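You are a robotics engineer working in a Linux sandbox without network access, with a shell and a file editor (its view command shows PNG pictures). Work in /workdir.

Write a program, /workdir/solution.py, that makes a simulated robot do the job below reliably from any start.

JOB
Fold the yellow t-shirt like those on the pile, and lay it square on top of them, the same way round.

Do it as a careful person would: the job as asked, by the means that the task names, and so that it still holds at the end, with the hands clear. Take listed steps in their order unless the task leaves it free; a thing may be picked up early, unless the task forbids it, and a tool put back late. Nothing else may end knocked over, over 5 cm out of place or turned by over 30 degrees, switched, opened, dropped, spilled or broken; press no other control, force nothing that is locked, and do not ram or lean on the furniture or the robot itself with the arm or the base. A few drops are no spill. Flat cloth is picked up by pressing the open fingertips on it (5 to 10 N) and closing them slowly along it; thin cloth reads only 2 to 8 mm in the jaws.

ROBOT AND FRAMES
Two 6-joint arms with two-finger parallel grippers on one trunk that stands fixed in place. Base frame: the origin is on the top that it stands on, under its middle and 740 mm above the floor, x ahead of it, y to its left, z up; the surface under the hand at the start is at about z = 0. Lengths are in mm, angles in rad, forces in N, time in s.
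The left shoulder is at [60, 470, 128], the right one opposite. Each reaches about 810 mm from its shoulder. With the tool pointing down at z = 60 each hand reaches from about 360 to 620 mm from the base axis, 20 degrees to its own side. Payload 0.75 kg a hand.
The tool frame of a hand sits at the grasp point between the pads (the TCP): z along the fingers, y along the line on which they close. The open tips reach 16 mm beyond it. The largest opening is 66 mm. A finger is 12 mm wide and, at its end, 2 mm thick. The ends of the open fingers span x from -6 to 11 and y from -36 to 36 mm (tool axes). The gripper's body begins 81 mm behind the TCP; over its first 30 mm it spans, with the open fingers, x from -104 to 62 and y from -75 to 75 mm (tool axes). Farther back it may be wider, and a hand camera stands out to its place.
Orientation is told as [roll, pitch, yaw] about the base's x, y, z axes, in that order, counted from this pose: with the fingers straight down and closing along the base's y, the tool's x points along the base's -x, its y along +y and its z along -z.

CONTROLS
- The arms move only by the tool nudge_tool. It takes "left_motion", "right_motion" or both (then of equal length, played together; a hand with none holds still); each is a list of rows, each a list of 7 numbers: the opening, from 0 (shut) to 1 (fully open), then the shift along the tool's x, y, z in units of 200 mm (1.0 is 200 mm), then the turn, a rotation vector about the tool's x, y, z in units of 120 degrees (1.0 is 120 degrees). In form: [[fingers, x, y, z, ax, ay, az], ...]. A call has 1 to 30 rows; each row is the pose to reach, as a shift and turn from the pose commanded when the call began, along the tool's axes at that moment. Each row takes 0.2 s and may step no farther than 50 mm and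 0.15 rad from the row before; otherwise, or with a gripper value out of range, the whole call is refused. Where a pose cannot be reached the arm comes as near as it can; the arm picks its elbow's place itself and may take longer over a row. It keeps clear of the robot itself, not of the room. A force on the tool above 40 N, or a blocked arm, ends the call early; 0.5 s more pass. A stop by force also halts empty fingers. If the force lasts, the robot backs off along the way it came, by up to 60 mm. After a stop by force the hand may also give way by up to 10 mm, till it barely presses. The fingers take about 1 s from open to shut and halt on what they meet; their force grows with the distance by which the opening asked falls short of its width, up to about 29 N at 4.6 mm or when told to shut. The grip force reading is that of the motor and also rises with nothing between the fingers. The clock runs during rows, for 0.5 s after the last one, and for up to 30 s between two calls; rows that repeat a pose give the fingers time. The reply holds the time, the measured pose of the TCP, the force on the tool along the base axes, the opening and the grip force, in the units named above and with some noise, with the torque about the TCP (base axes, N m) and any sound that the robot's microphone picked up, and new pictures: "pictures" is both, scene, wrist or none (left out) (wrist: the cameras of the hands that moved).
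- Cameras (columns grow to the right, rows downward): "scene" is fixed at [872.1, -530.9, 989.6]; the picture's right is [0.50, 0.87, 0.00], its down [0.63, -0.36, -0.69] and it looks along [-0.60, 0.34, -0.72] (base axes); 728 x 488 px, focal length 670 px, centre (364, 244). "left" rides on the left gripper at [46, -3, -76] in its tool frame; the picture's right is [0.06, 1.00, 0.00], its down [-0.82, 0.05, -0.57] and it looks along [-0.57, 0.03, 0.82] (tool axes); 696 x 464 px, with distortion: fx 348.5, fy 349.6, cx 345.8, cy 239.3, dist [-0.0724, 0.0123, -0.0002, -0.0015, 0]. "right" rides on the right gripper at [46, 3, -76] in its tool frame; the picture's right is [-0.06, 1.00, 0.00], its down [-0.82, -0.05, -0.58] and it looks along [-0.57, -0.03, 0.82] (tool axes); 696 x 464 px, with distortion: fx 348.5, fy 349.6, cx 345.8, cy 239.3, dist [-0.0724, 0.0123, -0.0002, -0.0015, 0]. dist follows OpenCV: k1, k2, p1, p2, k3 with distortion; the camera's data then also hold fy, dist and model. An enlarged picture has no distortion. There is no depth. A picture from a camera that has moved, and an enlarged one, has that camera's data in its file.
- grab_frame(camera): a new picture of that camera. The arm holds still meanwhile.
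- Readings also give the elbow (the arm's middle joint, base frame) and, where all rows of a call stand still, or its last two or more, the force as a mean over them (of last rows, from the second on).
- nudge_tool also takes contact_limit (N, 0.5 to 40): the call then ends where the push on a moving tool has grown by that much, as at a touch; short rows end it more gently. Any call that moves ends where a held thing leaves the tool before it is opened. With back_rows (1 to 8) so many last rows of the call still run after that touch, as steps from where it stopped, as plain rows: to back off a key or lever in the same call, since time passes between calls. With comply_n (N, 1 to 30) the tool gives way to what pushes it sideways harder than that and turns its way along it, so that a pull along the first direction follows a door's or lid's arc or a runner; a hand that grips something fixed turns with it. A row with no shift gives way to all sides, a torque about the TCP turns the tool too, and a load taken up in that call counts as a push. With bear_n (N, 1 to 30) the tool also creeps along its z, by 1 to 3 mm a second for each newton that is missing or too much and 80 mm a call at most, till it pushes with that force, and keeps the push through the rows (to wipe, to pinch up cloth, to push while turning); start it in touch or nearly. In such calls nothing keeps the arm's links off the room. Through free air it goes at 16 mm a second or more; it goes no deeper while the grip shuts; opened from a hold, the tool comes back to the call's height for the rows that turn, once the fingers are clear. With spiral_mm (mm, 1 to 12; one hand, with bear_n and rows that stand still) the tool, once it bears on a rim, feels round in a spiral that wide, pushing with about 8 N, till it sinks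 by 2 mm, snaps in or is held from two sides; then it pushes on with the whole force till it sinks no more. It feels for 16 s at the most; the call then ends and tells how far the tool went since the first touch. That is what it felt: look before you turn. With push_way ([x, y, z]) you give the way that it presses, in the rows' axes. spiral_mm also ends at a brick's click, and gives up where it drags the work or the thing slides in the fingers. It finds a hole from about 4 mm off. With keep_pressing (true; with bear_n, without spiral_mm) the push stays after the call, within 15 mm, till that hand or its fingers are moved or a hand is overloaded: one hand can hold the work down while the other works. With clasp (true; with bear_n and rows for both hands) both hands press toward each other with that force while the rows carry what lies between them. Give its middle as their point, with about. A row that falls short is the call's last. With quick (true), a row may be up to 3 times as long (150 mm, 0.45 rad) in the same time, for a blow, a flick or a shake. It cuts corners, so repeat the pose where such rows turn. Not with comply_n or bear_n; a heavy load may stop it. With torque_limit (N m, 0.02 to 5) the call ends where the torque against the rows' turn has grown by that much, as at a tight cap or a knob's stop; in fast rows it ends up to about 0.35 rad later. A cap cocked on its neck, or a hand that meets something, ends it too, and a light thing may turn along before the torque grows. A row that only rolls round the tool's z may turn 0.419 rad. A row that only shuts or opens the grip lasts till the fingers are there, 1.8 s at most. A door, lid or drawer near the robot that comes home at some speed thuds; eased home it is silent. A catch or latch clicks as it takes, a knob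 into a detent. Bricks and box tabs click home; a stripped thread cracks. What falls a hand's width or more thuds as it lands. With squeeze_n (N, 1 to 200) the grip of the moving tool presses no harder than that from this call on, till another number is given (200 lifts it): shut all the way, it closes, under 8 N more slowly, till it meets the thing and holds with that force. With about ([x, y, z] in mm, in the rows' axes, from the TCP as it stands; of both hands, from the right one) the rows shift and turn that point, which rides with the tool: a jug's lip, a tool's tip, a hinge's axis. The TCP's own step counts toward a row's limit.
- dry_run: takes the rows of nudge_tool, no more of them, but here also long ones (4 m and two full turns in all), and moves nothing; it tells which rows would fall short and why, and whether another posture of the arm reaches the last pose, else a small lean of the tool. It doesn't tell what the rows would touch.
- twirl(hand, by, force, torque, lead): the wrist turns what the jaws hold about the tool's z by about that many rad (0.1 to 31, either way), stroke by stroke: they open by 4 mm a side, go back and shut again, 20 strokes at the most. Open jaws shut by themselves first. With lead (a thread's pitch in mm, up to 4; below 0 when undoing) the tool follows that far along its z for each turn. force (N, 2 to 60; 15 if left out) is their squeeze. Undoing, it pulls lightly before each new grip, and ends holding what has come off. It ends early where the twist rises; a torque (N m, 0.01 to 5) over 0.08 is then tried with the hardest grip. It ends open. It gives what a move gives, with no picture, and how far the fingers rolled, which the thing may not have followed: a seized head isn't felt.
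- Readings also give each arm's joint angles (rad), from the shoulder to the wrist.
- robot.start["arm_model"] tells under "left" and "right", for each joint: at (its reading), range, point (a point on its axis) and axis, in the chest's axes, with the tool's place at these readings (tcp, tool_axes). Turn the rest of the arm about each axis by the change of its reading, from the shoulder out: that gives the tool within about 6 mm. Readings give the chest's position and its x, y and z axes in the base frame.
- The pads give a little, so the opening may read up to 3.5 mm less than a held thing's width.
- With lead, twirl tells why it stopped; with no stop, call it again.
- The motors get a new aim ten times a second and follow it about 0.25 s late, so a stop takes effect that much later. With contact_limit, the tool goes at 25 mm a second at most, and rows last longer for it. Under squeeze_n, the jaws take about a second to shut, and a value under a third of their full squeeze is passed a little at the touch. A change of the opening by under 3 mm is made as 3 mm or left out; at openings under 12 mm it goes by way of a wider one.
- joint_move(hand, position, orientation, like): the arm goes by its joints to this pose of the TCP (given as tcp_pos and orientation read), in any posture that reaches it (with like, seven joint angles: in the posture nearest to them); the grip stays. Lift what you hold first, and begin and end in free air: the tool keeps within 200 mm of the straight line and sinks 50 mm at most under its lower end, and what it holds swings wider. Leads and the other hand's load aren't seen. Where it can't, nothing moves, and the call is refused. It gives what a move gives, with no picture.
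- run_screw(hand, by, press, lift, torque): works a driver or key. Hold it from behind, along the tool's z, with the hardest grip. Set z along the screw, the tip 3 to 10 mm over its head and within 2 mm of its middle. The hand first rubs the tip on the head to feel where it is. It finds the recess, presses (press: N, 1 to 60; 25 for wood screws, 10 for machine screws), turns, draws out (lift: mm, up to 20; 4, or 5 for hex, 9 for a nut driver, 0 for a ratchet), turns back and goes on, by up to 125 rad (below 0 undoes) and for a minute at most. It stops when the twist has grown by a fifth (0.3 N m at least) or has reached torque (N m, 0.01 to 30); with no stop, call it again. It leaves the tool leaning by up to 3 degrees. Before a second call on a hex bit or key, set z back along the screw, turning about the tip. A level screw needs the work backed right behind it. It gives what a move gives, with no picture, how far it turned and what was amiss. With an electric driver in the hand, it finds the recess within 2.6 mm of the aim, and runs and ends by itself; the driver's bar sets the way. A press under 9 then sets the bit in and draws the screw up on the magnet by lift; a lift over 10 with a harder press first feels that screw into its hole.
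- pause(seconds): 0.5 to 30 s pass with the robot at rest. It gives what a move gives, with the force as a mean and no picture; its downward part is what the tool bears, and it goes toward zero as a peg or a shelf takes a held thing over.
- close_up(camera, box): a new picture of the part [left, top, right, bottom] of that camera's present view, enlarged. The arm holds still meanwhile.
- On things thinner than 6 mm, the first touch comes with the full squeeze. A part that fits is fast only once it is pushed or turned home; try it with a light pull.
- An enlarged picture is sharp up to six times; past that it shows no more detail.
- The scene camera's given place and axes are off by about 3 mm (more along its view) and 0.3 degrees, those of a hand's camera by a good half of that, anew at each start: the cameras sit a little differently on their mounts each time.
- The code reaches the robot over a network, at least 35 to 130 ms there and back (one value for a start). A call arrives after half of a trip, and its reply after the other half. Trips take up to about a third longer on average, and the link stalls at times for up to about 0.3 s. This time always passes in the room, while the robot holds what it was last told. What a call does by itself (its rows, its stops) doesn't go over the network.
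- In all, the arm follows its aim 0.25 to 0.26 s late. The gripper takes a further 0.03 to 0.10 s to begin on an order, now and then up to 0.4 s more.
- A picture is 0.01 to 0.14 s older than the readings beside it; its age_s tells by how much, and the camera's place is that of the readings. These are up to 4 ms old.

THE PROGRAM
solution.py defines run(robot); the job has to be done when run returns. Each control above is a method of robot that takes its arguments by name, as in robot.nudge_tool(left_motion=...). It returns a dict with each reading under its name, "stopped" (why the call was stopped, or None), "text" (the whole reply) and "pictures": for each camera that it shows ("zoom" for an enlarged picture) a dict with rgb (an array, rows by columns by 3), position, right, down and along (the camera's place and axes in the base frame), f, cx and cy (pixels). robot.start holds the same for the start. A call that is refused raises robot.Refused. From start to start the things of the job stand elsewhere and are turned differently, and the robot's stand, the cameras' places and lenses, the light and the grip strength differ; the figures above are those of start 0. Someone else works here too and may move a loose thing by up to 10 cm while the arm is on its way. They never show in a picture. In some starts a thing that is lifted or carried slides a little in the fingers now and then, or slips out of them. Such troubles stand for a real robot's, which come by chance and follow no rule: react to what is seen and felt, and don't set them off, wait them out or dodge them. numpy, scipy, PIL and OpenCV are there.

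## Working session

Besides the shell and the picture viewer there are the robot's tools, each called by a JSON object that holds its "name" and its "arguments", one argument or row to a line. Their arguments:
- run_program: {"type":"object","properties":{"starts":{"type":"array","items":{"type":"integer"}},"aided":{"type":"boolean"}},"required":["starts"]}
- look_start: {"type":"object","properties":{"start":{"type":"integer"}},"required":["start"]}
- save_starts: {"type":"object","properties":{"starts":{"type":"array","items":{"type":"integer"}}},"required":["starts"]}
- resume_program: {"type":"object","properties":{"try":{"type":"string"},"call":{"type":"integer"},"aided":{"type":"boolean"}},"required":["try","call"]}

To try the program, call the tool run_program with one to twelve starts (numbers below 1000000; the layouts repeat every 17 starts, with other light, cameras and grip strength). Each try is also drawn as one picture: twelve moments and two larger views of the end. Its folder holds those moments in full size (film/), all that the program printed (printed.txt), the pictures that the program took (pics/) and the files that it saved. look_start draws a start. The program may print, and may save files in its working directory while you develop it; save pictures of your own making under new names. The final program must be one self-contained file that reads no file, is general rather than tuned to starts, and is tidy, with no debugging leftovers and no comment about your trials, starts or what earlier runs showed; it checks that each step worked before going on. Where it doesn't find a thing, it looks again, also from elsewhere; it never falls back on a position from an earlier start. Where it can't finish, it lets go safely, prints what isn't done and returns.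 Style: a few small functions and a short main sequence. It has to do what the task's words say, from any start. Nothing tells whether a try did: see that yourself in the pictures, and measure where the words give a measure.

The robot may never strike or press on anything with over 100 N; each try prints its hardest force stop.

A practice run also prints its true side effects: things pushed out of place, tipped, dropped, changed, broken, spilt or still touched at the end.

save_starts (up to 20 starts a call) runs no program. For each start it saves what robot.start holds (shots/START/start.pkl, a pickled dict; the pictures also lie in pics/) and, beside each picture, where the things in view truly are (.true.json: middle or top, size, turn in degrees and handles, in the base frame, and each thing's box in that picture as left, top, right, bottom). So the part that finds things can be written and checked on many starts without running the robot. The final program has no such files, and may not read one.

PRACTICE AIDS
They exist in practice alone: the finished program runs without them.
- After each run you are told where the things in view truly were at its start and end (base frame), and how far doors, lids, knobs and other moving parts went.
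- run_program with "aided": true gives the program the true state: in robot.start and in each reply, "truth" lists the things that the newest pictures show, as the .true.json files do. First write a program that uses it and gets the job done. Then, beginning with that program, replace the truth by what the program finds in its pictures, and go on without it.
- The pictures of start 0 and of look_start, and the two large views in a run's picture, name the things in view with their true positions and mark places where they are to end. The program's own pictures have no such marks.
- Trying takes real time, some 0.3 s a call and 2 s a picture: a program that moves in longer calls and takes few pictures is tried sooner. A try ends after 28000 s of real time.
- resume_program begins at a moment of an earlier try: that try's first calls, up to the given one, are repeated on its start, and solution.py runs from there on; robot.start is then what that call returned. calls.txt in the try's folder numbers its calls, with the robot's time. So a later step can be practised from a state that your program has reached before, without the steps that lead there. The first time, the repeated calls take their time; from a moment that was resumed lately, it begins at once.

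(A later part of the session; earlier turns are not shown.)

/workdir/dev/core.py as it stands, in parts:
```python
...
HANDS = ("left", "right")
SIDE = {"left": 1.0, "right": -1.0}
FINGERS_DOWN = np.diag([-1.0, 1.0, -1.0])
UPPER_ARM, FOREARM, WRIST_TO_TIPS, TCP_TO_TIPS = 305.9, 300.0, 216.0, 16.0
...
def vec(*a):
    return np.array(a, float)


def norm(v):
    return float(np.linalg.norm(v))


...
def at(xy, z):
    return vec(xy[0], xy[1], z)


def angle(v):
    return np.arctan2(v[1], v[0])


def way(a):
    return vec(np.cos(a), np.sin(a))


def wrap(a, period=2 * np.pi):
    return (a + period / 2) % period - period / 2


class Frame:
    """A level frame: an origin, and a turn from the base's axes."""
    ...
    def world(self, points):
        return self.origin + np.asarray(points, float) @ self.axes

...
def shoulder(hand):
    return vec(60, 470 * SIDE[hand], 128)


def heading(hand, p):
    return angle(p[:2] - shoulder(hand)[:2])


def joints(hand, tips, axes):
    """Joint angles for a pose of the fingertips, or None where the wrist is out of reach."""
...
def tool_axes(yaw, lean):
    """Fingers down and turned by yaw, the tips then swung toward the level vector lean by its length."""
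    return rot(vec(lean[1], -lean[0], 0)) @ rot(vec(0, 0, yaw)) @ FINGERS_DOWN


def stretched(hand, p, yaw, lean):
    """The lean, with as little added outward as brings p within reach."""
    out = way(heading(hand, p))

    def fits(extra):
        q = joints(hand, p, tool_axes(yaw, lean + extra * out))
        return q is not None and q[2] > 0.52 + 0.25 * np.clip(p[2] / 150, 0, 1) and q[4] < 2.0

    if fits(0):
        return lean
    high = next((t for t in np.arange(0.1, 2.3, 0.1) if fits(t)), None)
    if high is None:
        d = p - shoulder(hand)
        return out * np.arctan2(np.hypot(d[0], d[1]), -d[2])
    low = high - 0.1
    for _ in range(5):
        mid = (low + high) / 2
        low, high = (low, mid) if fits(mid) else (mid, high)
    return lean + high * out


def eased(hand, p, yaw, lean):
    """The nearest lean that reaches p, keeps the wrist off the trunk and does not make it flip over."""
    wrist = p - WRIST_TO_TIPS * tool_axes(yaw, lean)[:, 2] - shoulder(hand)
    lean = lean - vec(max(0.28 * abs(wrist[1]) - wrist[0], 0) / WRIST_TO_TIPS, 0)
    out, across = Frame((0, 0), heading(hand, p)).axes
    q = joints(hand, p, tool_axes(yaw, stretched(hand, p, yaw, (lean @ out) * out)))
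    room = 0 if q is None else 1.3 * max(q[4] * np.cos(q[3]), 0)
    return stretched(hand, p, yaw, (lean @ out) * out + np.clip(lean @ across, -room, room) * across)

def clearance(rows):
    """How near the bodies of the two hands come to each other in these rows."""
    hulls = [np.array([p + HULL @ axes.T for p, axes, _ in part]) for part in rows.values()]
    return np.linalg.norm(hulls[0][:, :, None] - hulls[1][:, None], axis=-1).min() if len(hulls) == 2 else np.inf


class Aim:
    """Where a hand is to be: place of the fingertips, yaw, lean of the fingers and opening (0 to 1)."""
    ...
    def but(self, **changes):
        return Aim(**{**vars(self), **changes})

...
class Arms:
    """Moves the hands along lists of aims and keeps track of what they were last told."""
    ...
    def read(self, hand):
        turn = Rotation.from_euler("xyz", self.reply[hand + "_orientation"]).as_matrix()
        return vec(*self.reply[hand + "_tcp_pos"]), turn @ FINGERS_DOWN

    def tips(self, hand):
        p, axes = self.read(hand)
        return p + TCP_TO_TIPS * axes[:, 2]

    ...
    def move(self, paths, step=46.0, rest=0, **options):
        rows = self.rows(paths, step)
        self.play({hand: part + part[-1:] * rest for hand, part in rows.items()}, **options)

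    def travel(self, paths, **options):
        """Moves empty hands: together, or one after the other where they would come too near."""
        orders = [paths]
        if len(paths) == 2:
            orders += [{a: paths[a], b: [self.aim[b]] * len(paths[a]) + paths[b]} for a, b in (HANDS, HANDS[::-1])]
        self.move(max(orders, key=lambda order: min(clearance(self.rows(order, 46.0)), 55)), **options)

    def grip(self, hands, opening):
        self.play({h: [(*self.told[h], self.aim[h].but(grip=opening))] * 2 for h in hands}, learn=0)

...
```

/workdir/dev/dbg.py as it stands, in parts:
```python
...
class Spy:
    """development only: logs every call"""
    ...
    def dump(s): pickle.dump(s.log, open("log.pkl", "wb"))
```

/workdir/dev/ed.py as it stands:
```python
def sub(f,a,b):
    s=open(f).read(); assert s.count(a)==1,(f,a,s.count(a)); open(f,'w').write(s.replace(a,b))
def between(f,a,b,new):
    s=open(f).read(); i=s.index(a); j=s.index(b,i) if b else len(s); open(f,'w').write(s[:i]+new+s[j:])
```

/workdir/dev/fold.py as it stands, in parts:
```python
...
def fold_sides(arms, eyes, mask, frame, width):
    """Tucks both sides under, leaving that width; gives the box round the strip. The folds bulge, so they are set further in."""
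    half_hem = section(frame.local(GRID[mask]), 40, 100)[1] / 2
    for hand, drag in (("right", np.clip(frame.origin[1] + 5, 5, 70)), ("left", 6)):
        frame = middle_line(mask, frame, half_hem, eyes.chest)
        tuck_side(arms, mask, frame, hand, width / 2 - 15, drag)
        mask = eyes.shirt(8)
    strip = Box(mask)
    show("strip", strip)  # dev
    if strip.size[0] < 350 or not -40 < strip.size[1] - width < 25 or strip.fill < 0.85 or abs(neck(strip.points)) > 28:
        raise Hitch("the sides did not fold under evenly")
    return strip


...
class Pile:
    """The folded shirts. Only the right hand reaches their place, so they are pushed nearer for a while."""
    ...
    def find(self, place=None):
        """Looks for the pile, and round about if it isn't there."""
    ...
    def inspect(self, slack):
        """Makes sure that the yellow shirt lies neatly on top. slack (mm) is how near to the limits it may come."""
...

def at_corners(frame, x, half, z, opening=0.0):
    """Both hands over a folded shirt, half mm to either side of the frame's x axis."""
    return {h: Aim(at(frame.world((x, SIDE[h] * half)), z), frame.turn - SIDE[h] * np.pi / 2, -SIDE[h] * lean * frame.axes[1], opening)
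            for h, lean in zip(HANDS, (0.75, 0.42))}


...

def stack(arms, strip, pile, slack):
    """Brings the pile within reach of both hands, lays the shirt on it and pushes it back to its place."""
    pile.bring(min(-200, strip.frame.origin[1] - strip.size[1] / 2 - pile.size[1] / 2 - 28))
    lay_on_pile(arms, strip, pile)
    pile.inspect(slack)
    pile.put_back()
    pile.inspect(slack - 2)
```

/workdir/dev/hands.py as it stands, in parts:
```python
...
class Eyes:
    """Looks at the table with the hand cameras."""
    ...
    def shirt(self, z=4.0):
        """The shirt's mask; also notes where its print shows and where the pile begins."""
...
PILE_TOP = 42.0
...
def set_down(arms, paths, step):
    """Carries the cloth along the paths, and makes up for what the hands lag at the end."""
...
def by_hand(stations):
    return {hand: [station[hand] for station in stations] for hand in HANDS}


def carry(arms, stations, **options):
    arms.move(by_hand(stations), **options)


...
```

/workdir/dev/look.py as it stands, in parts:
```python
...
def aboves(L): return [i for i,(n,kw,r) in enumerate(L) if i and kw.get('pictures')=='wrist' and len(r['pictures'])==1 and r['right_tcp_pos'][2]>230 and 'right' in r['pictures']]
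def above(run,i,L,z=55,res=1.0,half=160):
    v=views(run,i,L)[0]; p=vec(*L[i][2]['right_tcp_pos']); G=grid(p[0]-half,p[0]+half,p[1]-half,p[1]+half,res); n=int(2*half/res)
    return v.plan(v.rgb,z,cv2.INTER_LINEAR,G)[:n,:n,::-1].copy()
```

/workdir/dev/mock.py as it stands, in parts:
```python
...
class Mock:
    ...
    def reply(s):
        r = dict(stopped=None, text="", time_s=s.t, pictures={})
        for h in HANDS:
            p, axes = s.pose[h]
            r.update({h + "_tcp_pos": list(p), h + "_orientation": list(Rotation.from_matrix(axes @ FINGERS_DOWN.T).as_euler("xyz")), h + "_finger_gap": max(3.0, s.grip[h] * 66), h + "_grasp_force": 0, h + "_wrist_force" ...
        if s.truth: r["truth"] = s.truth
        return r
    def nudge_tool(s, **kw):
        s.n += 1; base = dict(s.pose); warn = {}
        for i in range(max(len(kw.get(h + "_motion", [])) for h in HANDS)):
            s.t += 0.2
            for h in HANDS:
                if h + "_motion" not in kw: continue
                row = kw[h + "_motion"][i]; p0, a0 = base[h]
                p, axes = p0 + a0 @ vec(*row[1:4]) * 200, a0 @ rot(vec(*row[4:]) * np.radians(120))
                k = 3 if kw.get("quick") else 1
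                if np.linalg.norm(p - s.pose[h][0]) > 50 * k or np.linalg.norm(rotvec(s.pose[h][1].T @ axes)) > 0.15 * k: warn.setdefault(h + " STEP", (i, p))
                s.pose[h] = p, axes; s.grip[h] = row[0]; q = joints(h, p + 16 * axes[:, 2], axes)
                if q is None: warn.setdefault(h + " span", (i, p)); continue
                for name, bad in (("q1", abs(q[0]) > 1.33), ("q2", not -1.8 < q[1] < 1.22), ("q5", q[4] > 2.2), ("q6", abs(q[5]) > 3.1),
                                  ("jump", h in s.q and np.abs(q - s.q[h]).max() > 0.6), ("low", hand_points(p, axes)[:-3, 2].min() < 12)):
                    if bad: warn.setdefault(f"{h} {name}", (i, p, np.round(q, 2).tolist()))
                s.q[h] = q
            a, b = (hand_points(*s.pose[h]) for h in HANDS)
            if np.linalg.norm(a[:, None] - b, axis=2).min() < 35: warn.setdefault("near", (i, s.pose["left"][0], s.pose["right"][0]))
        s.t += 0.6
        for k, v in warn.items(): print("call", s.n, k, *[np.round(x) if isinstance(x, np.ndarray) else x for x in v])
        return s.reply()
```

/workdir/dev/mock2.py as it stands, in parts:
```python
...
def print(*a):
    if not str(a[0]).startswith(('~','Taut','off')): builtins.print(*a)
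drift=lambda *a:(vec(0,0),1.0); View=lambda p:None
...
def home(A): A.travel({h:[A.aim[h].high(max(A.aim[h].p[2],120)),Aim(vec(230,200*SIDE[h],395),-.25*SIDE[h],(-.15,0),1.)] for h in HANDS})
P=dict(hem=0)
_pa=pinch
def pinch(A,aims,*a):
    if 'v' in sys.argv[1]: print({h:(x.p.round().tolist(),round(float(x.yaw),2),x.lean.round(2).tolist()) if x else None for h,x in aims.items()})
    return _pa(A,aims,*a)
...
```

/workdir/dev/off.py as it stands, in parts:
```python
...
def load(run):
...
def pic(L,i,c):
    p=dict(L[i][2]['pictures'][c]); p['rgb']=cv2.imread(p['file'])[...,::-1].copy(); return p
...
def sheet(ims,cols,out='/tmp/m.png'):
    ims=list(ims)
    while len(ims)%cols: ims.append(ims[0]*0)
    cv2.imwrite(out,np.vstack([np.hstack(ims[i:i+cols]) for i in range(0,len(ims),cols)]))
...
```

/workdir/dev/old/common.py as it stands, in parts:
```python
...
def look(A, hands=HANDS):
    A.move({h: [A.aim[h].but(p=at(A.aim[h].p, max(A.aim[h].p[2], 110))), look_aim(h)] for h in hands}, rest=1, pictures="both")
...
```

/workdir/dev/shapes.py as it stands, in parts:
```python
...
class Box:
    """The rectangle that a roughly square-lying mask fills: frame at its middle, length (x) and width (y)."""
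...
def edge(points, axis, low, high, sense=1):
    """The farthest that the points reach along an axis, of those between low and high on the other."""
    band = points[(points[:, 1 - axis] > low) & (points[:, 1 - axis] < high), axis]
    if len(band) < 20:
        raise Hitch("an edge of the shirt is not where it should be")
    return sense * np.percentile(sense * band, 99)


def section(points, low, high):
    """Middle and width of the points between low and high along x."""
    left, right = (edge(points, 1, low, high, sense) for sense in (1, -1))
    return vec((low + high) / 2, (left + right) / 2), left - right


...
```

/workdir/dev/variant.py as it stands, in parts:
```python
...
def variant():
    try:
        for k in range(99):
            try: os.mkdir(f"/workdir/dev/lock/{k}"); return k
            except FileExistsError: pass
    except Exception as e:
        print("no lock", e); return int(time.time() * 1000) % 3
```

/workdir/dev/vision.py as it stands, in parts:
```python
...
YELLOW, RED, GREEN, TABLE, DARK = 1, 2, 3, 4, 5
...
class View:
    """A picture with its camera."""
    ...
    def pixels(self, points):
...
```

```bash
cd /workdir/dev; python3 sum.py 043 606 608 610 611 605; for s in 606 608 610; do echo == $s; grep -E -B1 "^## (strip|~pile|~hover|top|off)" ../runs/043_start$s/log.txt | grep -v "^--" | grep -v "^      Y" | cut -c1-110 | head -16; done
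```

```text
605: |h00T368 |p h00T357 |h09U mRT297 |1.4p h06T292 |0.7p V 0@72 strip[418 186] -0.21 0.99 [9, 20, 4, 12] n-3 top[232 193] 0.03 0.99 [6, 9, 2, 5] n-2 off [-5 1 -8 3] [0 0 0 0] c0.05 top[233 194] -0.02 0.99 [6, 9, 2, 6] n-4 off [-7 -1 -6 4] [0 0 0 0] c0.05 GOOD |p h00T280 |p h05T310 |3.2p h09U !158:held-r |h00T469 |h00 END
606: |h00 mLT270 |p h00T308 |4.0 h10T304 |0.4p V 0@45 strip[426 185] 0.02 0.99 [6, 3, 3, 6] n10 top[227 229] 0.0 0.96 [15, 6, 6, 6] n2 off [-8 -2 -23 24] [0 0 0 0] c0.05 END81:is not of the pile's size+is off the pile's edges+has  |h00 mRT331 |h04T267 |2.0p h09UT302 |0.7p V 0@157 strip[418 169] 0.07 1.0 [8, 10, 2, 18] n3 END
608: |h00 mRT314 |h04T281 |2.2p h09T286 |0.8p V 1@48 strip[393 171] -0.03 0.99 [11, 5, 3, 14] n-3 top[229 221] -0.05 0.97 [9, 8, 4, 9] n-34 off [-2 10 -19 27] [0 0 0 0] c0.08 END84:is not of the pile's size+is off the pile's edges+does |h00T330 |p h00T363 |h10UT293 |0.8p V 1@156 strip[401 169] 0.23 0.99 [22, 9, 15, 19] n2 END
610: |h00T389 |p h00T368 |h09UT305 |0.3p V 1@59 strip[410 186] 0.07 0.98 [11, 3, 3, 14] n8 top[228 236] 0.1 0.94 [23, 9, 5, 7] n-23 off [-3 5 -19 41] [0 0 0 0] c0.07 END95:is not of the pile's size+is off the pile's edges+has  |h00T335 |p h05UT239 |p h02T333 |h00T423 |p h09 END
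611: |h00T388 |p h00T438 |h00T322 |2.2p h06UT280 |1.8p h00T426 |h09T303 |0.6p V 1@92 strip[422 188] -0.03 0.99 [4, 3, 2, 11] n3 top[237 215] 0.09 0.97 [12, 8, 2, 5] ninf off [-8 2 -17 14] [0 0 0 0] c0.05 END128:is not of the pile's size+does not show its collar in |h00T313 |h02T281 |p h09U END
== 606
## ~pile [ 366. -482.] [210. 177.] 0.0 0.99 [4, 2, 2, 10] n6
## strip [377.   2.] [426. 185.] 0.02 0.99 [6, 3, 3, 6] n10
## ~pile [ 367. -481.] [211. 177.] 0.02 0.99 [3, 3, 2, 8] n2
## ~pile [ 373. -210.] [211. 176.] 0.03 0.99 [3, 3, 3, 9] n2
## ~hover {'left': (array([-6.,  0.]), np.float64(0.9966107931825032)), 'right': (array([  0., -12.]), np.floa
## top [ 372. -207.] [227. 229.] 0.0 0.96 [15, 6, 6, 6] n2
## off [ -8.  -2. -23.  24.] [0. 0. 0. 0.] c0.05
## ~pile [ 373. -210.] [211. 177.] 0.03 0.99 [3, 3, 2, 9] n2
## ~pile [ 370. -474.] [211. 177.] -0.07 0.99 [3, 3, 2, 9] n2
## ~pile [ 370. -474.] [211. 177.] -0.07 0.99 [3, 3, 2, 9] n1
## strip [383.  13.] [418. 169.] 0.07 1.0 [8, 10, 2, 18] n3
## ~pile [ 370. -474.] [211. 177.] -0.07 0.99 [3, 3, 2, 9] n1
## ~pile [ 383. -200.] [211. 177.] 0.02 0.99 [3, 4, 1, 9] n0
## ~hover {'left': (array([-4.,  2.]), np.float64(0.9803165011065733)), 'right': (array([  0., -10.]), np.floa
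== 608
## ~pile [ 316. -483.] [211. 177.] 0.03 0.99 [2, 2, 2, 10] n0
## strip [372. -18.] [393. 171.] -0.03 0.99 [11, 5, 3, 14] n-3
## ~pile [ 316. -484.] [211. 177.] 0.03 0.99 [2, 3, 2, 8] n2
## ~pile [ 313. -220.] [210. 177.] 0.1 0.99 [2, 3, 2, 7] n2
## ~hover {'left': (array([0., 2.]), np.float64(0.9846258909094567)), 'right': (array([  2., -10.]), np.float6
## top [ 320. -212.] [229. 221.] -0.05 0.97 [9, 8, 4, 9] n-34
## off [ -2.  10. -19.  27.] [0. 0. 0. 0.] c0.08
## ~pile [ 313. -220.] [210. 177.] 0.1 0.99 [2, 3, 2, 7] n2
## ~pile [ 322. -479.] [210. 175.] 0.0 1.0 [0, 2, 2, 10] n-1
## ~pile [ 322. -479.] [210. 175.] 0.0 1.0 [0, 3, 2, 10] n-1
## strip [379.  11.] [401. 169.] 0.23 0.99 [22, 9, 15, 19] n2
## ~pile [ 322. -479.] [210. 175.] 0.0 1.0 [0, 3, 2, 10] n-1
## ~pile [ 320. -198.] [210. 176.] 0.02 0.99 [3, 3, 1, 9] n3
## ~hover {'left': (array([0., 2.]), np.float64(0.9756391758745816)), 'right': (array([ 2., -8.]), np.float64(
== 610
## ~pile [ 316. -338.] [209. 175.] 0.02 0.99 [3, 2, 1, 9] n3
## strip [391.   8.] [410. 186.] 0.07 0.98 [11, 3, 3, 14] n8
## ~pile [ 316. -338.] [209. 176.] 0.02 0.99 [3, 1, 1, 8] n4
## ~pile [ 312. -209.] [209. 175.] 0.12 0.99 [4, 3, 2, 8] n3
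## ~hover {'left': (array([-2.,  2.]), np.float64(0.9793037384748459)), 'right': (array([0., 0.]), np.float64(
## top [ 315. -198.] [228. 236.] 0.1 0.94 [23, 9, 5, 7] n-23
## off [ -3.   5. -19.  41.] [0. 0. 0. 0.] c0.07
## ~pile [ 312. -209.] [209. 175.] 0.12 0.99 [4, 2, 2, 8] n3
## ~pile [ 328. -335.] [209. 176.] 0.07 0.99 [3, 3, 3, 8] n2
```

```bash
cd /workdir/dev; cat look.py; cat off.py | head -40; cat f7.py
```

```text
exec(open('/workdir/dev/off.py').read())
def surveys(L): return [i for i,(n,kw,r) in enumerate(L) if i and kw.get('pictures')=='wrist' and len(r['pictures'])==2 and r['left_tcp_pos'][2]>300]
def aboves(L): return [i for i,(n,kw,r) in enumerate(L) if i and kw.get('pictures')=='wrist' and len(r['pictures'])==1 and r['right_tcp_pos'][2]>230 and 'right' in r['pictures']]
def above(run,i,L,z=55,res=1.0,half=160):
    v=views(run,i,L)[0]; p=vec(*L[i][2]['right_tcp_pos']); G=grid(p[0]-half,p[0]+half,p[1]-half,p[1]+half,res); n=int(2*half/res)
    return v.plan(v.rgb,z,cv2.INTER_LINEAR,G)[:n,:n,::-1].copy()
for _f in ('core','vision','shapes'): exec(open(f'/workdir/dev/{_f}.py').read())
import pickle,time,glob,os,sys
np.set_printoptions(precision=1,suppress=True,linewidth=200)
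def load(run):
    run='/workdir/runs/'+run if not run.startswith('/') else run
    L=pickle.load(open(run+'/log.pkl','rb'))
    n=sorted({int(os.path.basename(f)[:3]) for f in glob.glob(run+'/pics/*.png')}); k=0
    for _,_,r in L:
        if r.get('pictures'):
            for c,p in r['pictures'].items(): p['file']=f"{run}/pics/{n[k]:03d}_{c}.png"
            k+=1
    return L
def pic(L,i,c):
    p=dict(L[i][2]['pictures'][c]); p['rgb']=cv2.imread(p['file'])[...,::-1].copy(); return p
def seams_of(run):
    s=int(run.split('start')[-1])%17; d=pickle.load(open(f'/workdir/shots/{s}/start.pkl','rb'))
    se=find_seams(View(d['pictures']['scene'])); return level([View(d['pictures'][c]) for c in HANDS],se,True)
def grid(x0,x1,y0,y1,res): return np.stack(np.meshgrid(np.arange(x1,x0,-res),np.arange(y1,y0,-res),indexing='ij'),-1)
def mosaic(views,G,z=4):
    acc=np.zeros((*G.shape[:2],3)); w=np.zeros(G.shape[:2])
    for v in views:
        ok=cv2.erode(((v.kind!=DARK)&(v.kind!=0)).astype(np.uint8)|cv2.morphologyEx(((v.kind!=DARK)&(v.kind!=0)).astype(np.uint8),cv2.MORPH_CLOSE,disc(3)),disc(2))
        k=v.plan(ok,z,grid=G)*(np.linalg.norm(np.dstack([G,0*G[...,0]])-v.place,axis=2)/500)**-8+1e-9*v.plan(ok*0+1,z,grid=G)
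        acc+=v.plan(v.rgb,z,cv2.INTER_LINEAR,G)*k[...,None]; w+=k
    return (acc/np.maximum(w,1e-12)[...,None])[...,::-1].astype(np.uint8).copy()
def truth(L,i):
    for _,_,r in L[i::-1]:
        for t in r.get('truth',[]):
            if 'yellow' in t['name']: return t
def mark(m,G,p,col=(0,0,255),r=3):
    res=G[0,0,0]-G[1,0,0]; cv2.circle(m,(int(round((G[0,0,1]-p[1])/res)),int(round((G[0,0,0]-p[0])/res))),r,col,1,cv2.LINE_AA)
def topview(run,i,G,cams=HANDS,L=None):
    L=L or load(run); vs=[View(pic(L,i,c)) for c in cams if c in L[i][2]['pictures']]; level(vs,seams_of(run))
    m=mosaic(vs,G); t=truth(L,i)
    if t:
        for p in t['own_corners']+[t['neck']]: mark(m,G,p)
    cv2.putText(m,f"{run} {i}",(3,12),0,.4,(0,0,255),1,cv2.LINE_AA); return m
def looks(L): return [i for i,(n,kw,r) in enumerate(L) if 'right' in r.get('pictures',{}) and 'left' in r['pictures'] and i and abs(r['right_tcp_pos'][2]-410)<15 and abs(r['right_tcp_pos'][0]-200)<15]
def sheet(ims,cols,out='/tmp/m.png'):
    ims=list(ims)
VAR = [dict(inset=36, open=0.9), dict(inset=25, open=0.9)]
def run(robot):
    global P
    S = Spy(robot); arms = Arms(S); P = VAR[variant() % len(VAR)]
    try:
        eyes = Eyes.__new__(Eyes); eyes.arms = arms; eyes.seams = vec(65, 175)
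        strip = Box(eyes.shirt(10)); print("V 0 @", S.n); print(P)
        pile = Pile(arms, eyes); lay_on_pile(arms, strip, pile)
        top = eyes.from_above(pile.frame.origin, (YELLOW, RED), PILE_TOP + 20); show("top", top, 1)
    except Hitch as h: print("END", h)
    finally: S.dump()
```

```bash
cd /workdir/dev; cat > /tmp/e.py <<'EOF'
from ed import *
between('core.py','def stretched(','def clearance(','''def stretched(hand, p, yaw, lean):
    """The lean, with as little added outward as brings p within reach. The elbow is kept bent unless that straightens the wrist."""
    out = way(heading(hand, p))

    def fits(extra):
        q = joints(hand, p, tool_axes(yaw, lean + extra * out))
        return q is not None and q[4] < 2.0 and q[2] > 0.42 + np.clip(q[4] * np.cos(q[3]) - 0.3, 0, 0.1 + 0.25 * np.clip(p[2] / 150, 0, 1))

    if fits(0):
        return lean
    high = next((t for t in np.arange(0.1, 2.3, 0.1) if fits(t)), None)
    if high is None:
        d = p - shoulder(hand)
        return out * np.arctan2(np.hypot(d[0], d[1]), -d[2])
    low = high - 0.1
    for _ in range(5):
        mid = (low + high) / 2
        low, high = (low, mid) if fits(mid) else (mid, high)
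    return lean + high * out


def eased(hand, p, yaw, lean):
    """The nearest lean that reaches p and keeps the wrist off the trunk."""
    wrist = p - WRIST_TO_TIPS * tool_axes(yaw, lean)[:, 2] - shoulder(hand)
    return stretched(hand, p, yaw, lean - vec(max(0.28 * abs(wrist[1]) - wrist[0], 0) / WRIST_TO_TIPS, 0))


''')
between('fold.py','def at_corners(','def stack(','''def at_corners(frame, x, half, z, opening=0.0, leans=None):
    """Both hands over a folded shirt, half mm to either side of the frame's x axis."""
    return {h: Aim(at(frame.world((x, SIDE[h] * half)), z), frame.turn - SIDE[h] * np.pi / 2, -SIDE[h] * lean * frame.axes[1], opening)
            for h, lean in zip(HANDS, leans or P["leans"])}


def lay_on_pile(arms, strip, pile):
    """Lifts the strip by both ends of a line across it, so that it hangs double, and draws it down on the pile."""
    length = pile.size[0] + 8
    fold_x, end = edge(strip.points, 0, -80, 80) - length, pile.size[0] / 2
    (middle, width), (ahead, _) = (section(strip.points, fold_x + x - 20, fold_x + x + 20) for x in (0, 150))
    half = width / 2 - P["inset"]
    hover = at_corners(pile.frame, 30 - end, 75, PILE_TOP + 40, 0.75)
    arms.travel({h: [aim.high(170), aim] for h, aim in hover.items()}, rest=1, pictures="wrist")
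    found = {h: drift(View(arms.reply["pictures"][h]), pile.mask, pile.frame.world((-end + 15, SIDE[h] * 85)), PILE_TOP - 14, (GREEN,)) for h in HANDS}
    print("~hover", found)  # dev
    carry(arms, [{h: aim.high(150) for h, aim in hover.items()}])

    def over(x, z, hung=0):
        return {h: aim.but(p=aim.p + at(found[h][0], 0)) for h, aim in at_corners(pile.frame, x, half - hung * P["slack"], PILE_TOP + z, leans=P["hung"] if hung else None).items()}

    frame = Frame(strip.frame.world(middle), strip.frame.turn + angle(ahead - middle))
    pinch(arms, at_corners(frame, 0, half, 0, 0.9), strip.mask, 3)
    pile.topped = True
    carry(arms, [at_corners(frame, 0, half, 110), at_corners(frame, 0, half - P["slack"], 280, leans=P["hung"]), over(end - 4, 2 * end + 20, 1)], step=30, rest=3, pictures=P.get("pic", "none"))
    set_down(arms, by_hand([over(end - 10, 2 * end - 30, 1), over(end - 40, 2 * end - 57, 1), over(92 - end, 70), over(21 - end, 16)]), 20)
    arms.grip(HANDS, 0.6)
    carry(arms, [{h: arms.aim[h].but(p=arms.aim[h].p + at(-26 * pile.frame.axes[0], 4)) for h in HANDS}], step=15)
    carry(arms, [{h: arms.aim[h].but(p=arms.aim[h].p + vec(0, 40 * SIDE[h], 70)) for h in HANDS}])
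    arms.move({"left": [Aim(vec(250, 250, 300), -0.5, grip=1.0)]})


''')
sub('fold.py','width / 2 - 15, drag','width / 2 - 10, drag')
sub('mock2.py','P=dict(hem=0)','P=eval(os.environ.get("P","dict(hem=6,inset=32,leans=(.75,.42),hung=(.75,.42),slack=0)"))')
sub('mock.py','''("q5", q[4] > 2.2),''','''("q5", q[4] > 2.2), ("sing", q[4] * np.cos(q[3]) < 0.12),''')
EOF
PYTHONPATH=. python3 /tmp/e.py; python3 mock2.py fpu 2>&1 | cut -c1-150; echo; P="dict(hem=6,inset=48,leans=(.8,.65),hung=(.8,1.0),slack=8)" python3 mock2.py p | cut -c1-150; grep -n -E "^(7[5-9]|8[0-4]) " ../runs/043_start610/log.txt | cut -c1-120
```

```text
-- fold (185, 15)
-- fold (170, 65)
-- fold (205, 30)
-- fold (160, 5)
-- fold (215, 70)
call 3 right low 2 [606. -10.  -0.] [0.82, 1.14, 0.63, -0.63, 0.78, 0.94]
call 4 right low 0 [606. -10.  -0.] [0.82, 1.14, 0.63, -0.63, 0.78, 0.94]
-- pile (321, -485)
-- pile (371, -485)
-- pile (371, -335)
-- pile (321, -285)
-- hold (260, -70) (260, -220)
-- hold (380, 130) (330, 0)
-- hold (170, 150) (170, -150)
-- hold (200, -60) (490, -60)
-- hold (490, -40) (200, -60)
-- hold (610, 150) (610, -150)
-- hold (600, 250) (550, -230)
-- hold (600, 200) (500, 60)
-- swap
call 10 near 2 [469. -62. 158.] [ 203. -108.  162.]

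-- pile (321, -485)
-- pile (371, -485)
-- pile (371, -335)
-- pile (321, -285)
184:75 nudge t=219.2 w=1194 | l5 [578, 107, 82] F[13, -11, 0] g53.0/0 | r5 [195, 78, 85] F[3, 11, -1] g53.0/0
186:76 nudge t=223.3 w=1201 | l13 [203, 205, 415] F[2, -5, 7] g65.1/0 | r13 [196, -203, 413] F[2, 4, 4] g64.0/0 pictures
189:77 nudge t=229.1 w=1207 | r23 [311, -337, 417] F[3, 3, 4] g64.0/0 pictures=wrist
192:78 nudge t=233.1 w=1211 | r16 [319, -466, 49] F[0, 0, 2] g64.0/0
194:79 nudge t=233.9 w=1212 | r1 [318, -464, 30] F[-1, 0, 2] g64.0/0
196:80 nudge t=236.7 w=1217 | r11 [313, -310, 30] F[-4, -3, 1] g64.0/0
198:81 nudge t=237.5 w=1219 | r1 [318, -334, 34] F[4, 0, -3] g64.0/0
200:82 nudge t=241.4 w=1223 | r16 [309, -210, 414] F[-2, -4, -6] g64.0/0 pictures=wrist
203:83 nudge t=245.8 w=1230 | l16 [226, -132, 104] F[2, 0, 3] g49.1/0 | r16 [246, -299, 100] F[1, 0, 2] g49.1/0 pictures
206:84 nudge t=247.0 w=1232 | l2 [224, -130, 144] F[0, 0, -5] g49.1/0 | r2 [242, -301, 157] F[0, 1, -3] g49.1/0
```

```bash
cd /workdir/dev; cat > f7.py <<'EOF'
B = dict(inset=32, leans=(.75, .42), hung=(.75, .42), slack=0, pic="scene")
VAR = [B, {**B, "hung": (.75, 1.0)}, {**B, "hung": (.75, .7), "slack": 14}, {**B, "inset": 48, "leans": (.8, .65), "hung": (.8, .65)}]
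def run(robot):
    global P
    S = Spy(robot); arms = Arms(S); k = variant() % len(VAR); P = VAR[k]
    try:
        eyes = Eyes.__new__(Eyes); eyes.arms = arms; eyes.seams = vec(65, 175); eyes.pile_edge = -110
        pile = Pile(arms, eyes); pile.find(arms.tips("right")[:2] * (1, 0) + (40, -210))
        strip = Box(eyes.shirt(8)); print("V", k, "@", S.n); print("~", P)
        lay_on_pile(arms, strip, pile); pile.inspect(5); print("GOOD")
    except Hitch as h: print("END", h)
    finally: S.dump()
EOF
rm -rf lock; mkdir lock; ./b.sh core.py vision.py shapes.py hands.py unfold.py fold.py dbg.py variant.py f7.py
```

```text
built
```

{"name": "resume_program", "arguments": {
  "try": "043_start610",
  "call": 81,
  "aided": true
}}

```text
start 610: the program ran to its end; ended at 283 s after 16 calls; force stops 0; side effects: tee pile was pushed out of place; picture: runs/044_start610/film.png
truly, at the start (base frame, mm): yellow t-shirt middle [313.0, 64.0, 22.0], its own corners (two of the hem, then the upper outer ends) [[261.0, 43.0, 3.0], [318.0, 69.0, 2.0], [342.0, 0.0, 1.0], [276.0, 181.0, 2.0]], the middle of its top edge [361.0, 96.0, 2.0], 22% lying open; folded green t-shirt middle [321.0, -335.0, 31.0], turned -89.0 degrees; folded white t-shirt middle [320.0, -343.0, 10.0], turned -91.0 degrees
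truly, at the end (base frame, mm): yellow t-shirt middle [311.0, -198.0, 53.0], its own corners (two of the hem, then the upper outer ends) [[349.0, -111.0, 52.0], [346.0, -313.0, 38.0], [380.0, -246.0, 51.0], [385.0, -205.0, 43.0]], the middle of its top edge [439.0, -179.0, 26.0], 36% lying open; folded green t-shirt middle [318.0, -205.0, 31.0], turned -83.0 degrees; folded white t-shirt middle [320.0, -207.0, 10.0], turned -86.0 degrees
```

{"name": "resume_program", "arguments": {
  "try": "043_start610",
  "call": 81,
  "aided": true
}}

```text
start 610: the program ran to its end; ended at 282 s after 16 calls; force stops 0; side effects: tee pile was pushed out of place; picture: runs/045_start610/film.png
truly, at the start (base frame, mm): yellow t-shirt middle [313.0, 64.0, 22.0], its own corners (two of the hem, then the upper outer ends) [[261.0, 43.0, 3.0], [318.0, 69.0, 2.0], [342.0, 0.0, 1.0], [276.0, 181.0, 2.0]], the middle of its top edge [361.0, 96.0, 2.0], 22% lying open; folded green t-shirt middle [321.0, -335.0, 31.0], turned -89.0 degrees; folded white t-shirt middle [320.0, -343.0, 10.0], turned -91.0 degrees
truly, at the end (base frame, mm): yellow t-shirt middle [303.0, -192.0, 53.0], its own corners (two of the hem, then the upper outer ends) [[344.0, -94.0, 24.0], [317.0, -324.0, 34.0], [375.0, -216.0, 50.0], [376.0, -191.0, 43.0]], the middle of its top edge [436.0, -173.0, 34.0], 35% lying open; folded green t-shirt middle [318.0, -205.0, 31.0], turned -83.0 degrees; folded white t-shirt middle [320.0, -207.0, 10.0], turned -86.0 degrees
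```

{"name": "resume_program", "arguments": {
  "try": "043_start610",
  "call": 81,
  "aided": true
}}

```text
start 610: the program ran to its end; ended at 283 s after 16 calls; force stops 0; side effects: tee pile was pushed out of place; picture: runs/046_start610/film.png
truly, at the start (base frame, mm): yellow t-shirt middle [313.0, 64.0, 22.0], its own corners (two of the hem, then the upper outer ends) [[261.0, 43.0, 3.0], [318.0, 69.0, 2.0], [342.0, 0.0, 1.0], [276.0, 181.0, 2.0]], the middle of its top edge [361.0, 96.0, 2.0], 22% lying open; folded green t-shirt middle [321.0, -335.0, 31.0], turned -89.0 degrees; folded white t-shirt middle [320.0, -343.0, 10.0], turned -91.0 degrees
truly, at the end (base frame, mm): yellow t-shirt middle [310.0, -197.0, 55.0], its own corners (two of the hem, then the upper outer ends) [[349.0, -122.0, 50.0], [337.0, -276.0, 50.0], [374.0, -225.0, 53.0], [368.0, -186.0, 43.0]], the middle of its top edge [437.0, -172.0, 27.0], 33% lying open; folded green t-shirt middle [318.0, -205.0, 31.0], turned -83.0 degrees; folded white t-shirt middle [320.0, -207.0, 10.0], turned -86.0 degrees
```

{"name": "resume_program", "arguments": {
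  "try": "043_start610",
  "call": 81,
  "aided": true
}}

```text
start 610: the program ran to its end; ended at 283 s after 16 calls; force stops 0; side effects: tee pile was pushed out of place; picture: runs/047_start610/film.png
truly, at the start (base frame, mm): yellow t-shirt middle [313.0, 64.0, 22.0], its own corners (two of the hem, then the upper outer ends) [[261.0, 43.0, 3.0], [318.0, 69.0, 2.0], [342.0, 0.0, 1.0], [276.0, 181.0, 2.0]], the middle of its top edge [361.0, 96.0, 2.0], 22% lying open; folded green t-shirt middle [321.0, -335.0, 31.0], turned -89.0 degrees; folded white t-shirt middle [320.0, -343.0, 10.0], turned -91.0 degrees
truly, at the end (base frame, mm): yellow t-shirt middle [310.0, -200.0, 54.0], its own corners (two of the hem, then the upper outer ends) [[348.0, -126.0, 49.0], [345.0, -267.0, 56.0], [374.0, -230.0, 52.0], [368.0, -179.0, 43.0]], the middle of its top edge [437.0, -182.0, 27.0], 33% lying open; folded green t-shirt middle [318.0, -205.0, 31.0], turned -83.0 degrees; folded white t-shirt middle [320.0, -207.0, 10.0], turned -86.0 degrees
```

```bash
cd /workdir/dev; for r in 044 045 046 047; do python3 sum.py $r; done; cat > hang.py <<'EOF'
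"""hang.py RUN...: scene picture at the hang, and the top"""
exec(open('/workdir/dev/look.py').read())
import re
A=[];T=[]
for d in sorted(sum([glob.glob(f'/workdir/runs/{r}_start*') for r in sys.argv[1:]],[])):
    L=load(d)
    for i,(n,kw,r) in enumerate(L):
        if kw.get('pictures')=='scene':
            v=View(pic(L,i,'scene')); c=(vec(*r['left_tcp_pos'])+r['right_tcp_pos'])/2-vec(0,0,110); u,w=(int(x) for x in v.pixels(c)); A.append(cv2.resize(cv2.getRectSubPix(v.rgb[...,::-1].copy(),(280,280),(u,w)),(300,300)))
    T.append(cv2.resize(above(d,aboves(L)[-1],L,60,1.0,150),(300,300)))
sheet(A+T,len(T))
EOF
rm -f /tmp/m.png; python3 hang.py 044 045 046 047
```

```text
610: V 0@3 top[238 217] 0.16 0.97 [6, 7, 5, 8] n6 off [-7 6 -17 17] [0 0 0 0] c0.29 END16:is not of the pile's size+is not smooth
610: V 1@3 top[242 205] 0.21 0.97 [2, 30, 6, 8] n-4 off [-10 7 -16 22] [0 -0 0 -0] c0.13 END16:has something sticking out+is not smooth
610: V 2@3 top[241 197] 0.19 0.99 [5, 9, 7, 9] n1 off [-6 9 -1 15] [0 0 0 0] c0.10 GOOD
610: V 3@3 top[240 198] 0.16 0.99 [9, 3, 3, 8] n1 off [-9 6 -1 12] [0 0 0 0] c0.10 GOOD
```

View /tmp/m.png

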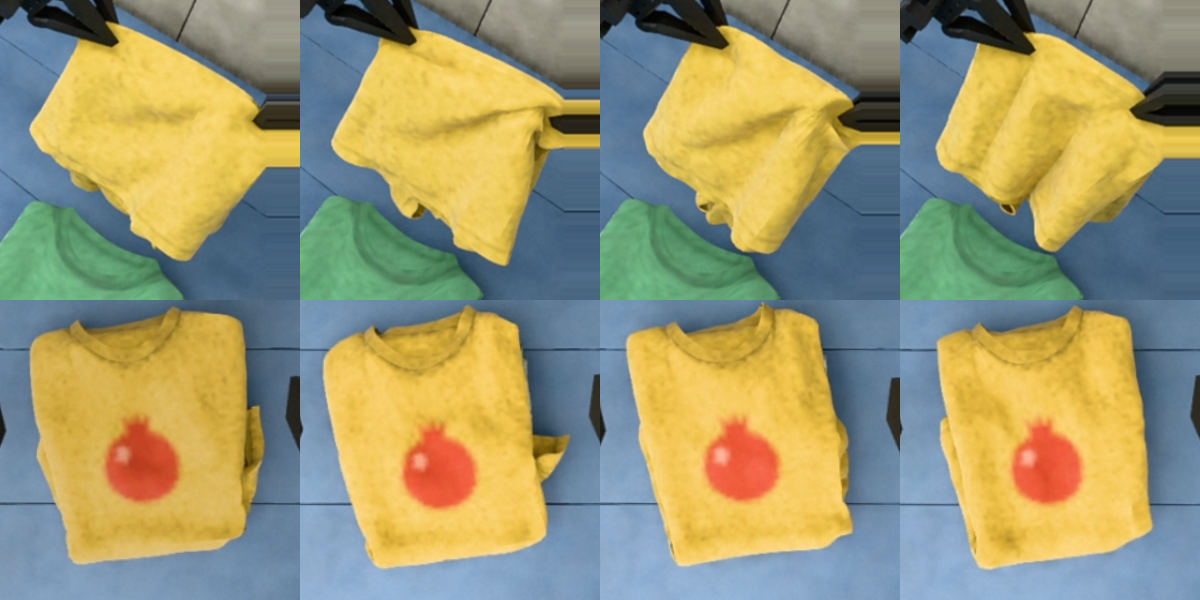

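```bash
cd /workdir/dev; python3 sum.py 043 602; python3 stops.py 043 | grep "^602" | cut -c1-170; cat > pr.py <<'EOF'
"""pr.py RUN...: first-press force by place"""
exec(open('/workdir/dev/look.py').read())
rows=[]
for d in sorted(sum([glob.glob(f'/workdir/runs/{r}_start*') for r in sys.argv[1:]],[])):
    L=pickle.load(open(d+'/log.pkl','rb'))
    def tips(r,h): ax=Rotation.from_euler('xyz',r[h+'_orientation']).as_matrix()@FINGERS_DOWN; return vec(*r[h+'_tcp_pos'])+16*ax[:,2],ax
    for i,(n,kw,r) in enumerate(L[:-2]):
        if kw.get('pictures')=='wrist' and i:
            for h in HANDS:
                if h+'_motion' in kw and h+'_motion' in L[i+1][1] and tips(r,h)[0][2]<60 and tips(L[i+1][2],h)[0][2]<14:
                    r1=L[i+1][2]; p,ax=tips(r1,h); j=i+1
                    while j<len(L)-1 and not any(L[j][1].get(g+'_motion',[[1]])[0][0]==0 for g in HANDS): j+=1
                    rows.append((int(d[-3:]),i,SIDE[h],*p,norm(p[:2]-shoulder(h)[:2]),np.arccos(-ax[2,2]),wrap(angle(ax[:2,2])-heading(h,p)),r[h+'_wrist_force'][2],r1[h+'_wrist_force'][2],L[j-1][2][h+'_wrist_force'][2],L[j][2][h+'_wrist_force'][2],L[j][2][h+'_finger_gap'],r1[h+'_joint angles'][5]))
R=np.array(rows); np.save('/tmp/pr.npy',R); print(len(R))
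print('first press pct',np.percentile(R[:,10],(5,25,50,75,90,97)),'closed',np.percentile(R[:,12],(5,25,50,75,90,97)))
print('start i side x y z r lean leandir F0 F1 Flast Fclosed gap q4')
for x in R[np.argsort(-np.maximum(R[:,10],R[:,12]))[:22]]: print(x[:7].round().astype(int),x[7:9].round(1),x[9:13].round().astype(int),x[13:])
EOF
python3 pr.py 042 043
```

```text
602: |h00T382 |p h00T428 |h00T319 |1.2p h07UT290 |0.8p V 1@67 END70:force-l |0.8p h08 !76:force-l |0.7p V 1@79 END83:force-l |1.1p h09T298 |0.8p V 0@98 END102:force-l |1.1p h09T299 |0.8p V 0@117 END120:force-l |0.9p h09 !125:force-l |0.8p V 1@128 END132:force-l |0.9p h09T305 |0.7p V 1@148 END151:force-l
602 70 l 4/4 tips [191 -53 -18] z [ 0 -4 -9] q [13  5 16  2  6 -4] other [584 -61  21] F[-1  3  0]
602 76 l 1/2 tips [187 159  -8] z [  0   0 -10] q [12  2 21  0  8 -4] other [217 -99  18] F[ 3 -2  4]
602 83 l 1/2 tips [196 -48  -8] z [ 0 -4 -9] q [13  5 16  1  6 -3] other [582 -44  24] F[ 2 -1  2]
602 102 l 1/2 tips [192 -72 -22] z [ 0 -4 -9] q [13  5 15  2  7 -4] other [574 -84  24] F[ 0  0 -1]
602 120 l 4/4 tips [175 -71 -23] z [ 0 -4 -9] q [13  5 16  2  7 -5] other [ 563 -105   20] F[-3  4  0]
602 125 l 4/4 tips [183 157  -8] z [  0   0 -10] q [12  2 21  0  8 -4] other [ 195 -124   18] F[0 1 3]
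602 132 l 1/2 tips [169 -57 -12] z [-1 -4 -9] q [13  5 16  3  7 -5] other [562 -99  22] F[ 1 -6  2]
602 151 l 4/4 tips [194 -75 -19] z [ 0 -4 -9] q [13  6 15  2  7 -4] other [570 -92  21] F[0 1 2]
567
first press pct [ 7.1 12.3 15.  17.6 20.4 25.8] closed [ 7.4 10.9 13.1 15.4 18.  21.1]
start i side x y z r lean leandir F0 F1 Flast Fclosed gap q4
[602  74   1 190 154   4 341] [ 0.  -0.2] [ 3 32 32  4] [2.3 0.8]
[602 136   1 183 150   4 342] [ 0.  -0.4] [ 3 32 32 19] [2.3 0.9]
[ 510    2   -1  212 -199   10  311] [ 0.4 -0.2] [ 3 31 31 29] [3.2 0.3]
[602 100   1 191 -67  12 552] [ 0.4 -0.3] [ 4 30 30 -1] [21.4  0.7]
[ 609    2   -1  394 -201    7  428] [0.3 1.5] [ 3 30 30 23] [2.9 1.1]
[ 601  170   -1  196 -167    3  332] [ 0.2 -1.1] [ 3 29 28 16] [3.1 0.8]
[602  81   1 195 -50  11 537] [ 0.4 -0.2] [ 2 29 29  2] [2.2 0.6]
[ 502  106   -1  185 -213    2  286] [ 0.1 -0.7] [ 2 29 29 20] [3.3 0.7]
[602 130   1 179 -60  12 543] [ 0.4 -0.3] [ 2 29 29  2] [31.3  0.7]
[602 106   1 179 149   4 342] [ 0.  -0.2] [ 3 29 29 21] [2.9 0.8]
[507 119  -1 203 -60  11 434] [0.3 0.4] [ 3 28 28 23] [3.1 0.7]
[500 117   1 188 150   5 345] [0.  0.1] [ 3 27 27 25] [3.5 0.8]
[ 507  132   -1  207 -132    6  369] [0.  0.1] [ 2 27 27 25] [3.1 0.9]
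[602  87   1 180 155   4 337] [ 0.  -0.6] [ 3 27 27 20] [2.5 0.8]
[ 507    2   -1  391 -199    8  428] [0.4 1.5] [ 3 26 26 21] [5. 1.]
[511   2   1 405 136  12 480] [ 0.4 -1.3] [ 2 26 26 22] [4.9 1.1]
[609 173   1 321 190   3 383] [0.  0.3] [ 2 26 26 21] [2.6 0.9]
[609 153  -1 292 -45  11 485] [ 0.3 -0.3] [ 3 26 26 22] [2.9 0.7]
[509 126   1 310 193   4 373] [ 0.  -0.1] [ 2 26 26 20] [2.3 0.9]
[508  35   1 194 210   0 292] [0.  0.2] [ 4 21 21 26] [2.7 0.8]
[507 119   1 187 129   5 363] [ 0.3 -0.1] [ 3 25 25 23] [3.4 0.5]
[ 505    2   -1  457 -197    5  482] [0.3 1.8] [ 3 19 19 25] [1.9 1.3]
```

```bash
cd /workdir/dev; cat > pu.py <<'EOF'
"""pu.py RUN...: pile pushes"""
exec(open('/workdir/dev/look.py').read())
def tips(r,h='right'): ax=Rotation.from_euler('xyz',r[h+'_orientation']).as_matrix()@FINGERS_DOWN; return vec(*r[h+'_tcp_pos'])+16*ax[:,2]
def shear(L,i,step):
    for _,_,r in L[i::step]:
        t={x['name'].split()[1]:x for x in r.get('truth',[]) if 'folded' in x['name']}
        if len(t)==2:
            k=[k for k in t['green'] if k in('middle','centre','center','position')][0]
            return (vec(*t['green'][k])-t['white'][k])[:2]
    return vec(99,99)
for d in sorted(sum([glob.glob(f'/workdir/runs/{r}_start*') for r in sys.argv[1:]],[])):
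    L=pickle.load(open(d+'/log.pkl','rb')); out=[]
    for i,(n,kw,r) in enumerate(L):
        if i>2 and list(k for k in kw if 'motion' in k)==['right_motion'] and kw['right_motion'][0][0]==1 and tips(L[i-1][2])[2]<32 and tips(L[i-2][2])[2]<50 and len(kw['right_motion'])>3 and tips(r)[2]<40:
            a,b=tips(L[i-1][2]),tips(r); s=shear(L,i,1)-shear(L,i,-1)
            out.append(f"{'+' if b[1]>a[1] else '-'}z{a[2]:.0f}>{b[2]:.0f}F{norm(r['right_wrist_force']):.0f}{'!' if r['stopped'] else ''}s{s[1]:.0f}")
    print(d[-3:],*out)
EOF
python3 pu.py 040 042 043
```

```text
400 +z15>14F6s0 -z15>6F8s0
401 +z15>18F10s0 -z14>9F6s0
402 +z15>11F2s0 -z14>9F7s0
403 +z15>11F3s0 -z15>9F7s0
404 +z16>18F4!s0 -z15>20F18s0
405
406 +z14>14F4s0 -z14>8F6s0
407
408 +z16>19F10s0 -z14>16F17s0
409
410 +z15>19F4!s0 +z15>15F18s0 -z14>18F10s0
411 +z15>14F4s0 -z14>5F8s0
500
501 +z14>9F3s0 -z13>6F7s0
502 +z15>12F3s0 -z14>4F8s0 +z15>15F7s0
503
504 +z15>7F2s0 -z14>9F7s0
505 +z15>15F5s0 -z14>8F6s0
506 +z15>14F12s0
507
508 +z16>14F5s0 -z14>7F6s0
509 +z14>14F9s0 -z14>6F8s0
510
511
600 +z16>19F2!s0 -z14>14F15s0
601 +z14>15F1!s0 -z15>7F7s0
602
603 +z15>12F2s0 -z14>7F6s0 +z15>16F8s0 -z10>9F6s0 -z20>12F7s0 -z12>16F7s0 -z19>11F7s0 -z22>15F8s0
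604 +z15>16F7s0 -z17>10F8s0
605 +z15>12F3s0 -z15>8F7s0
606 +z15>15F6s0 -z14>8F8s0 +z14>18F13s0
607 +z16>12F2s0 -z14>9F6s0
608 +z15>17F7s0 -z14>13F10s0 +z15>16F7s0
609 +z14>13F5s0 -z15>13F10s0
610 +z15>15F5s0 -z15>7F7s0
611 +z15>15F8s0 -z14>6F8s0
```

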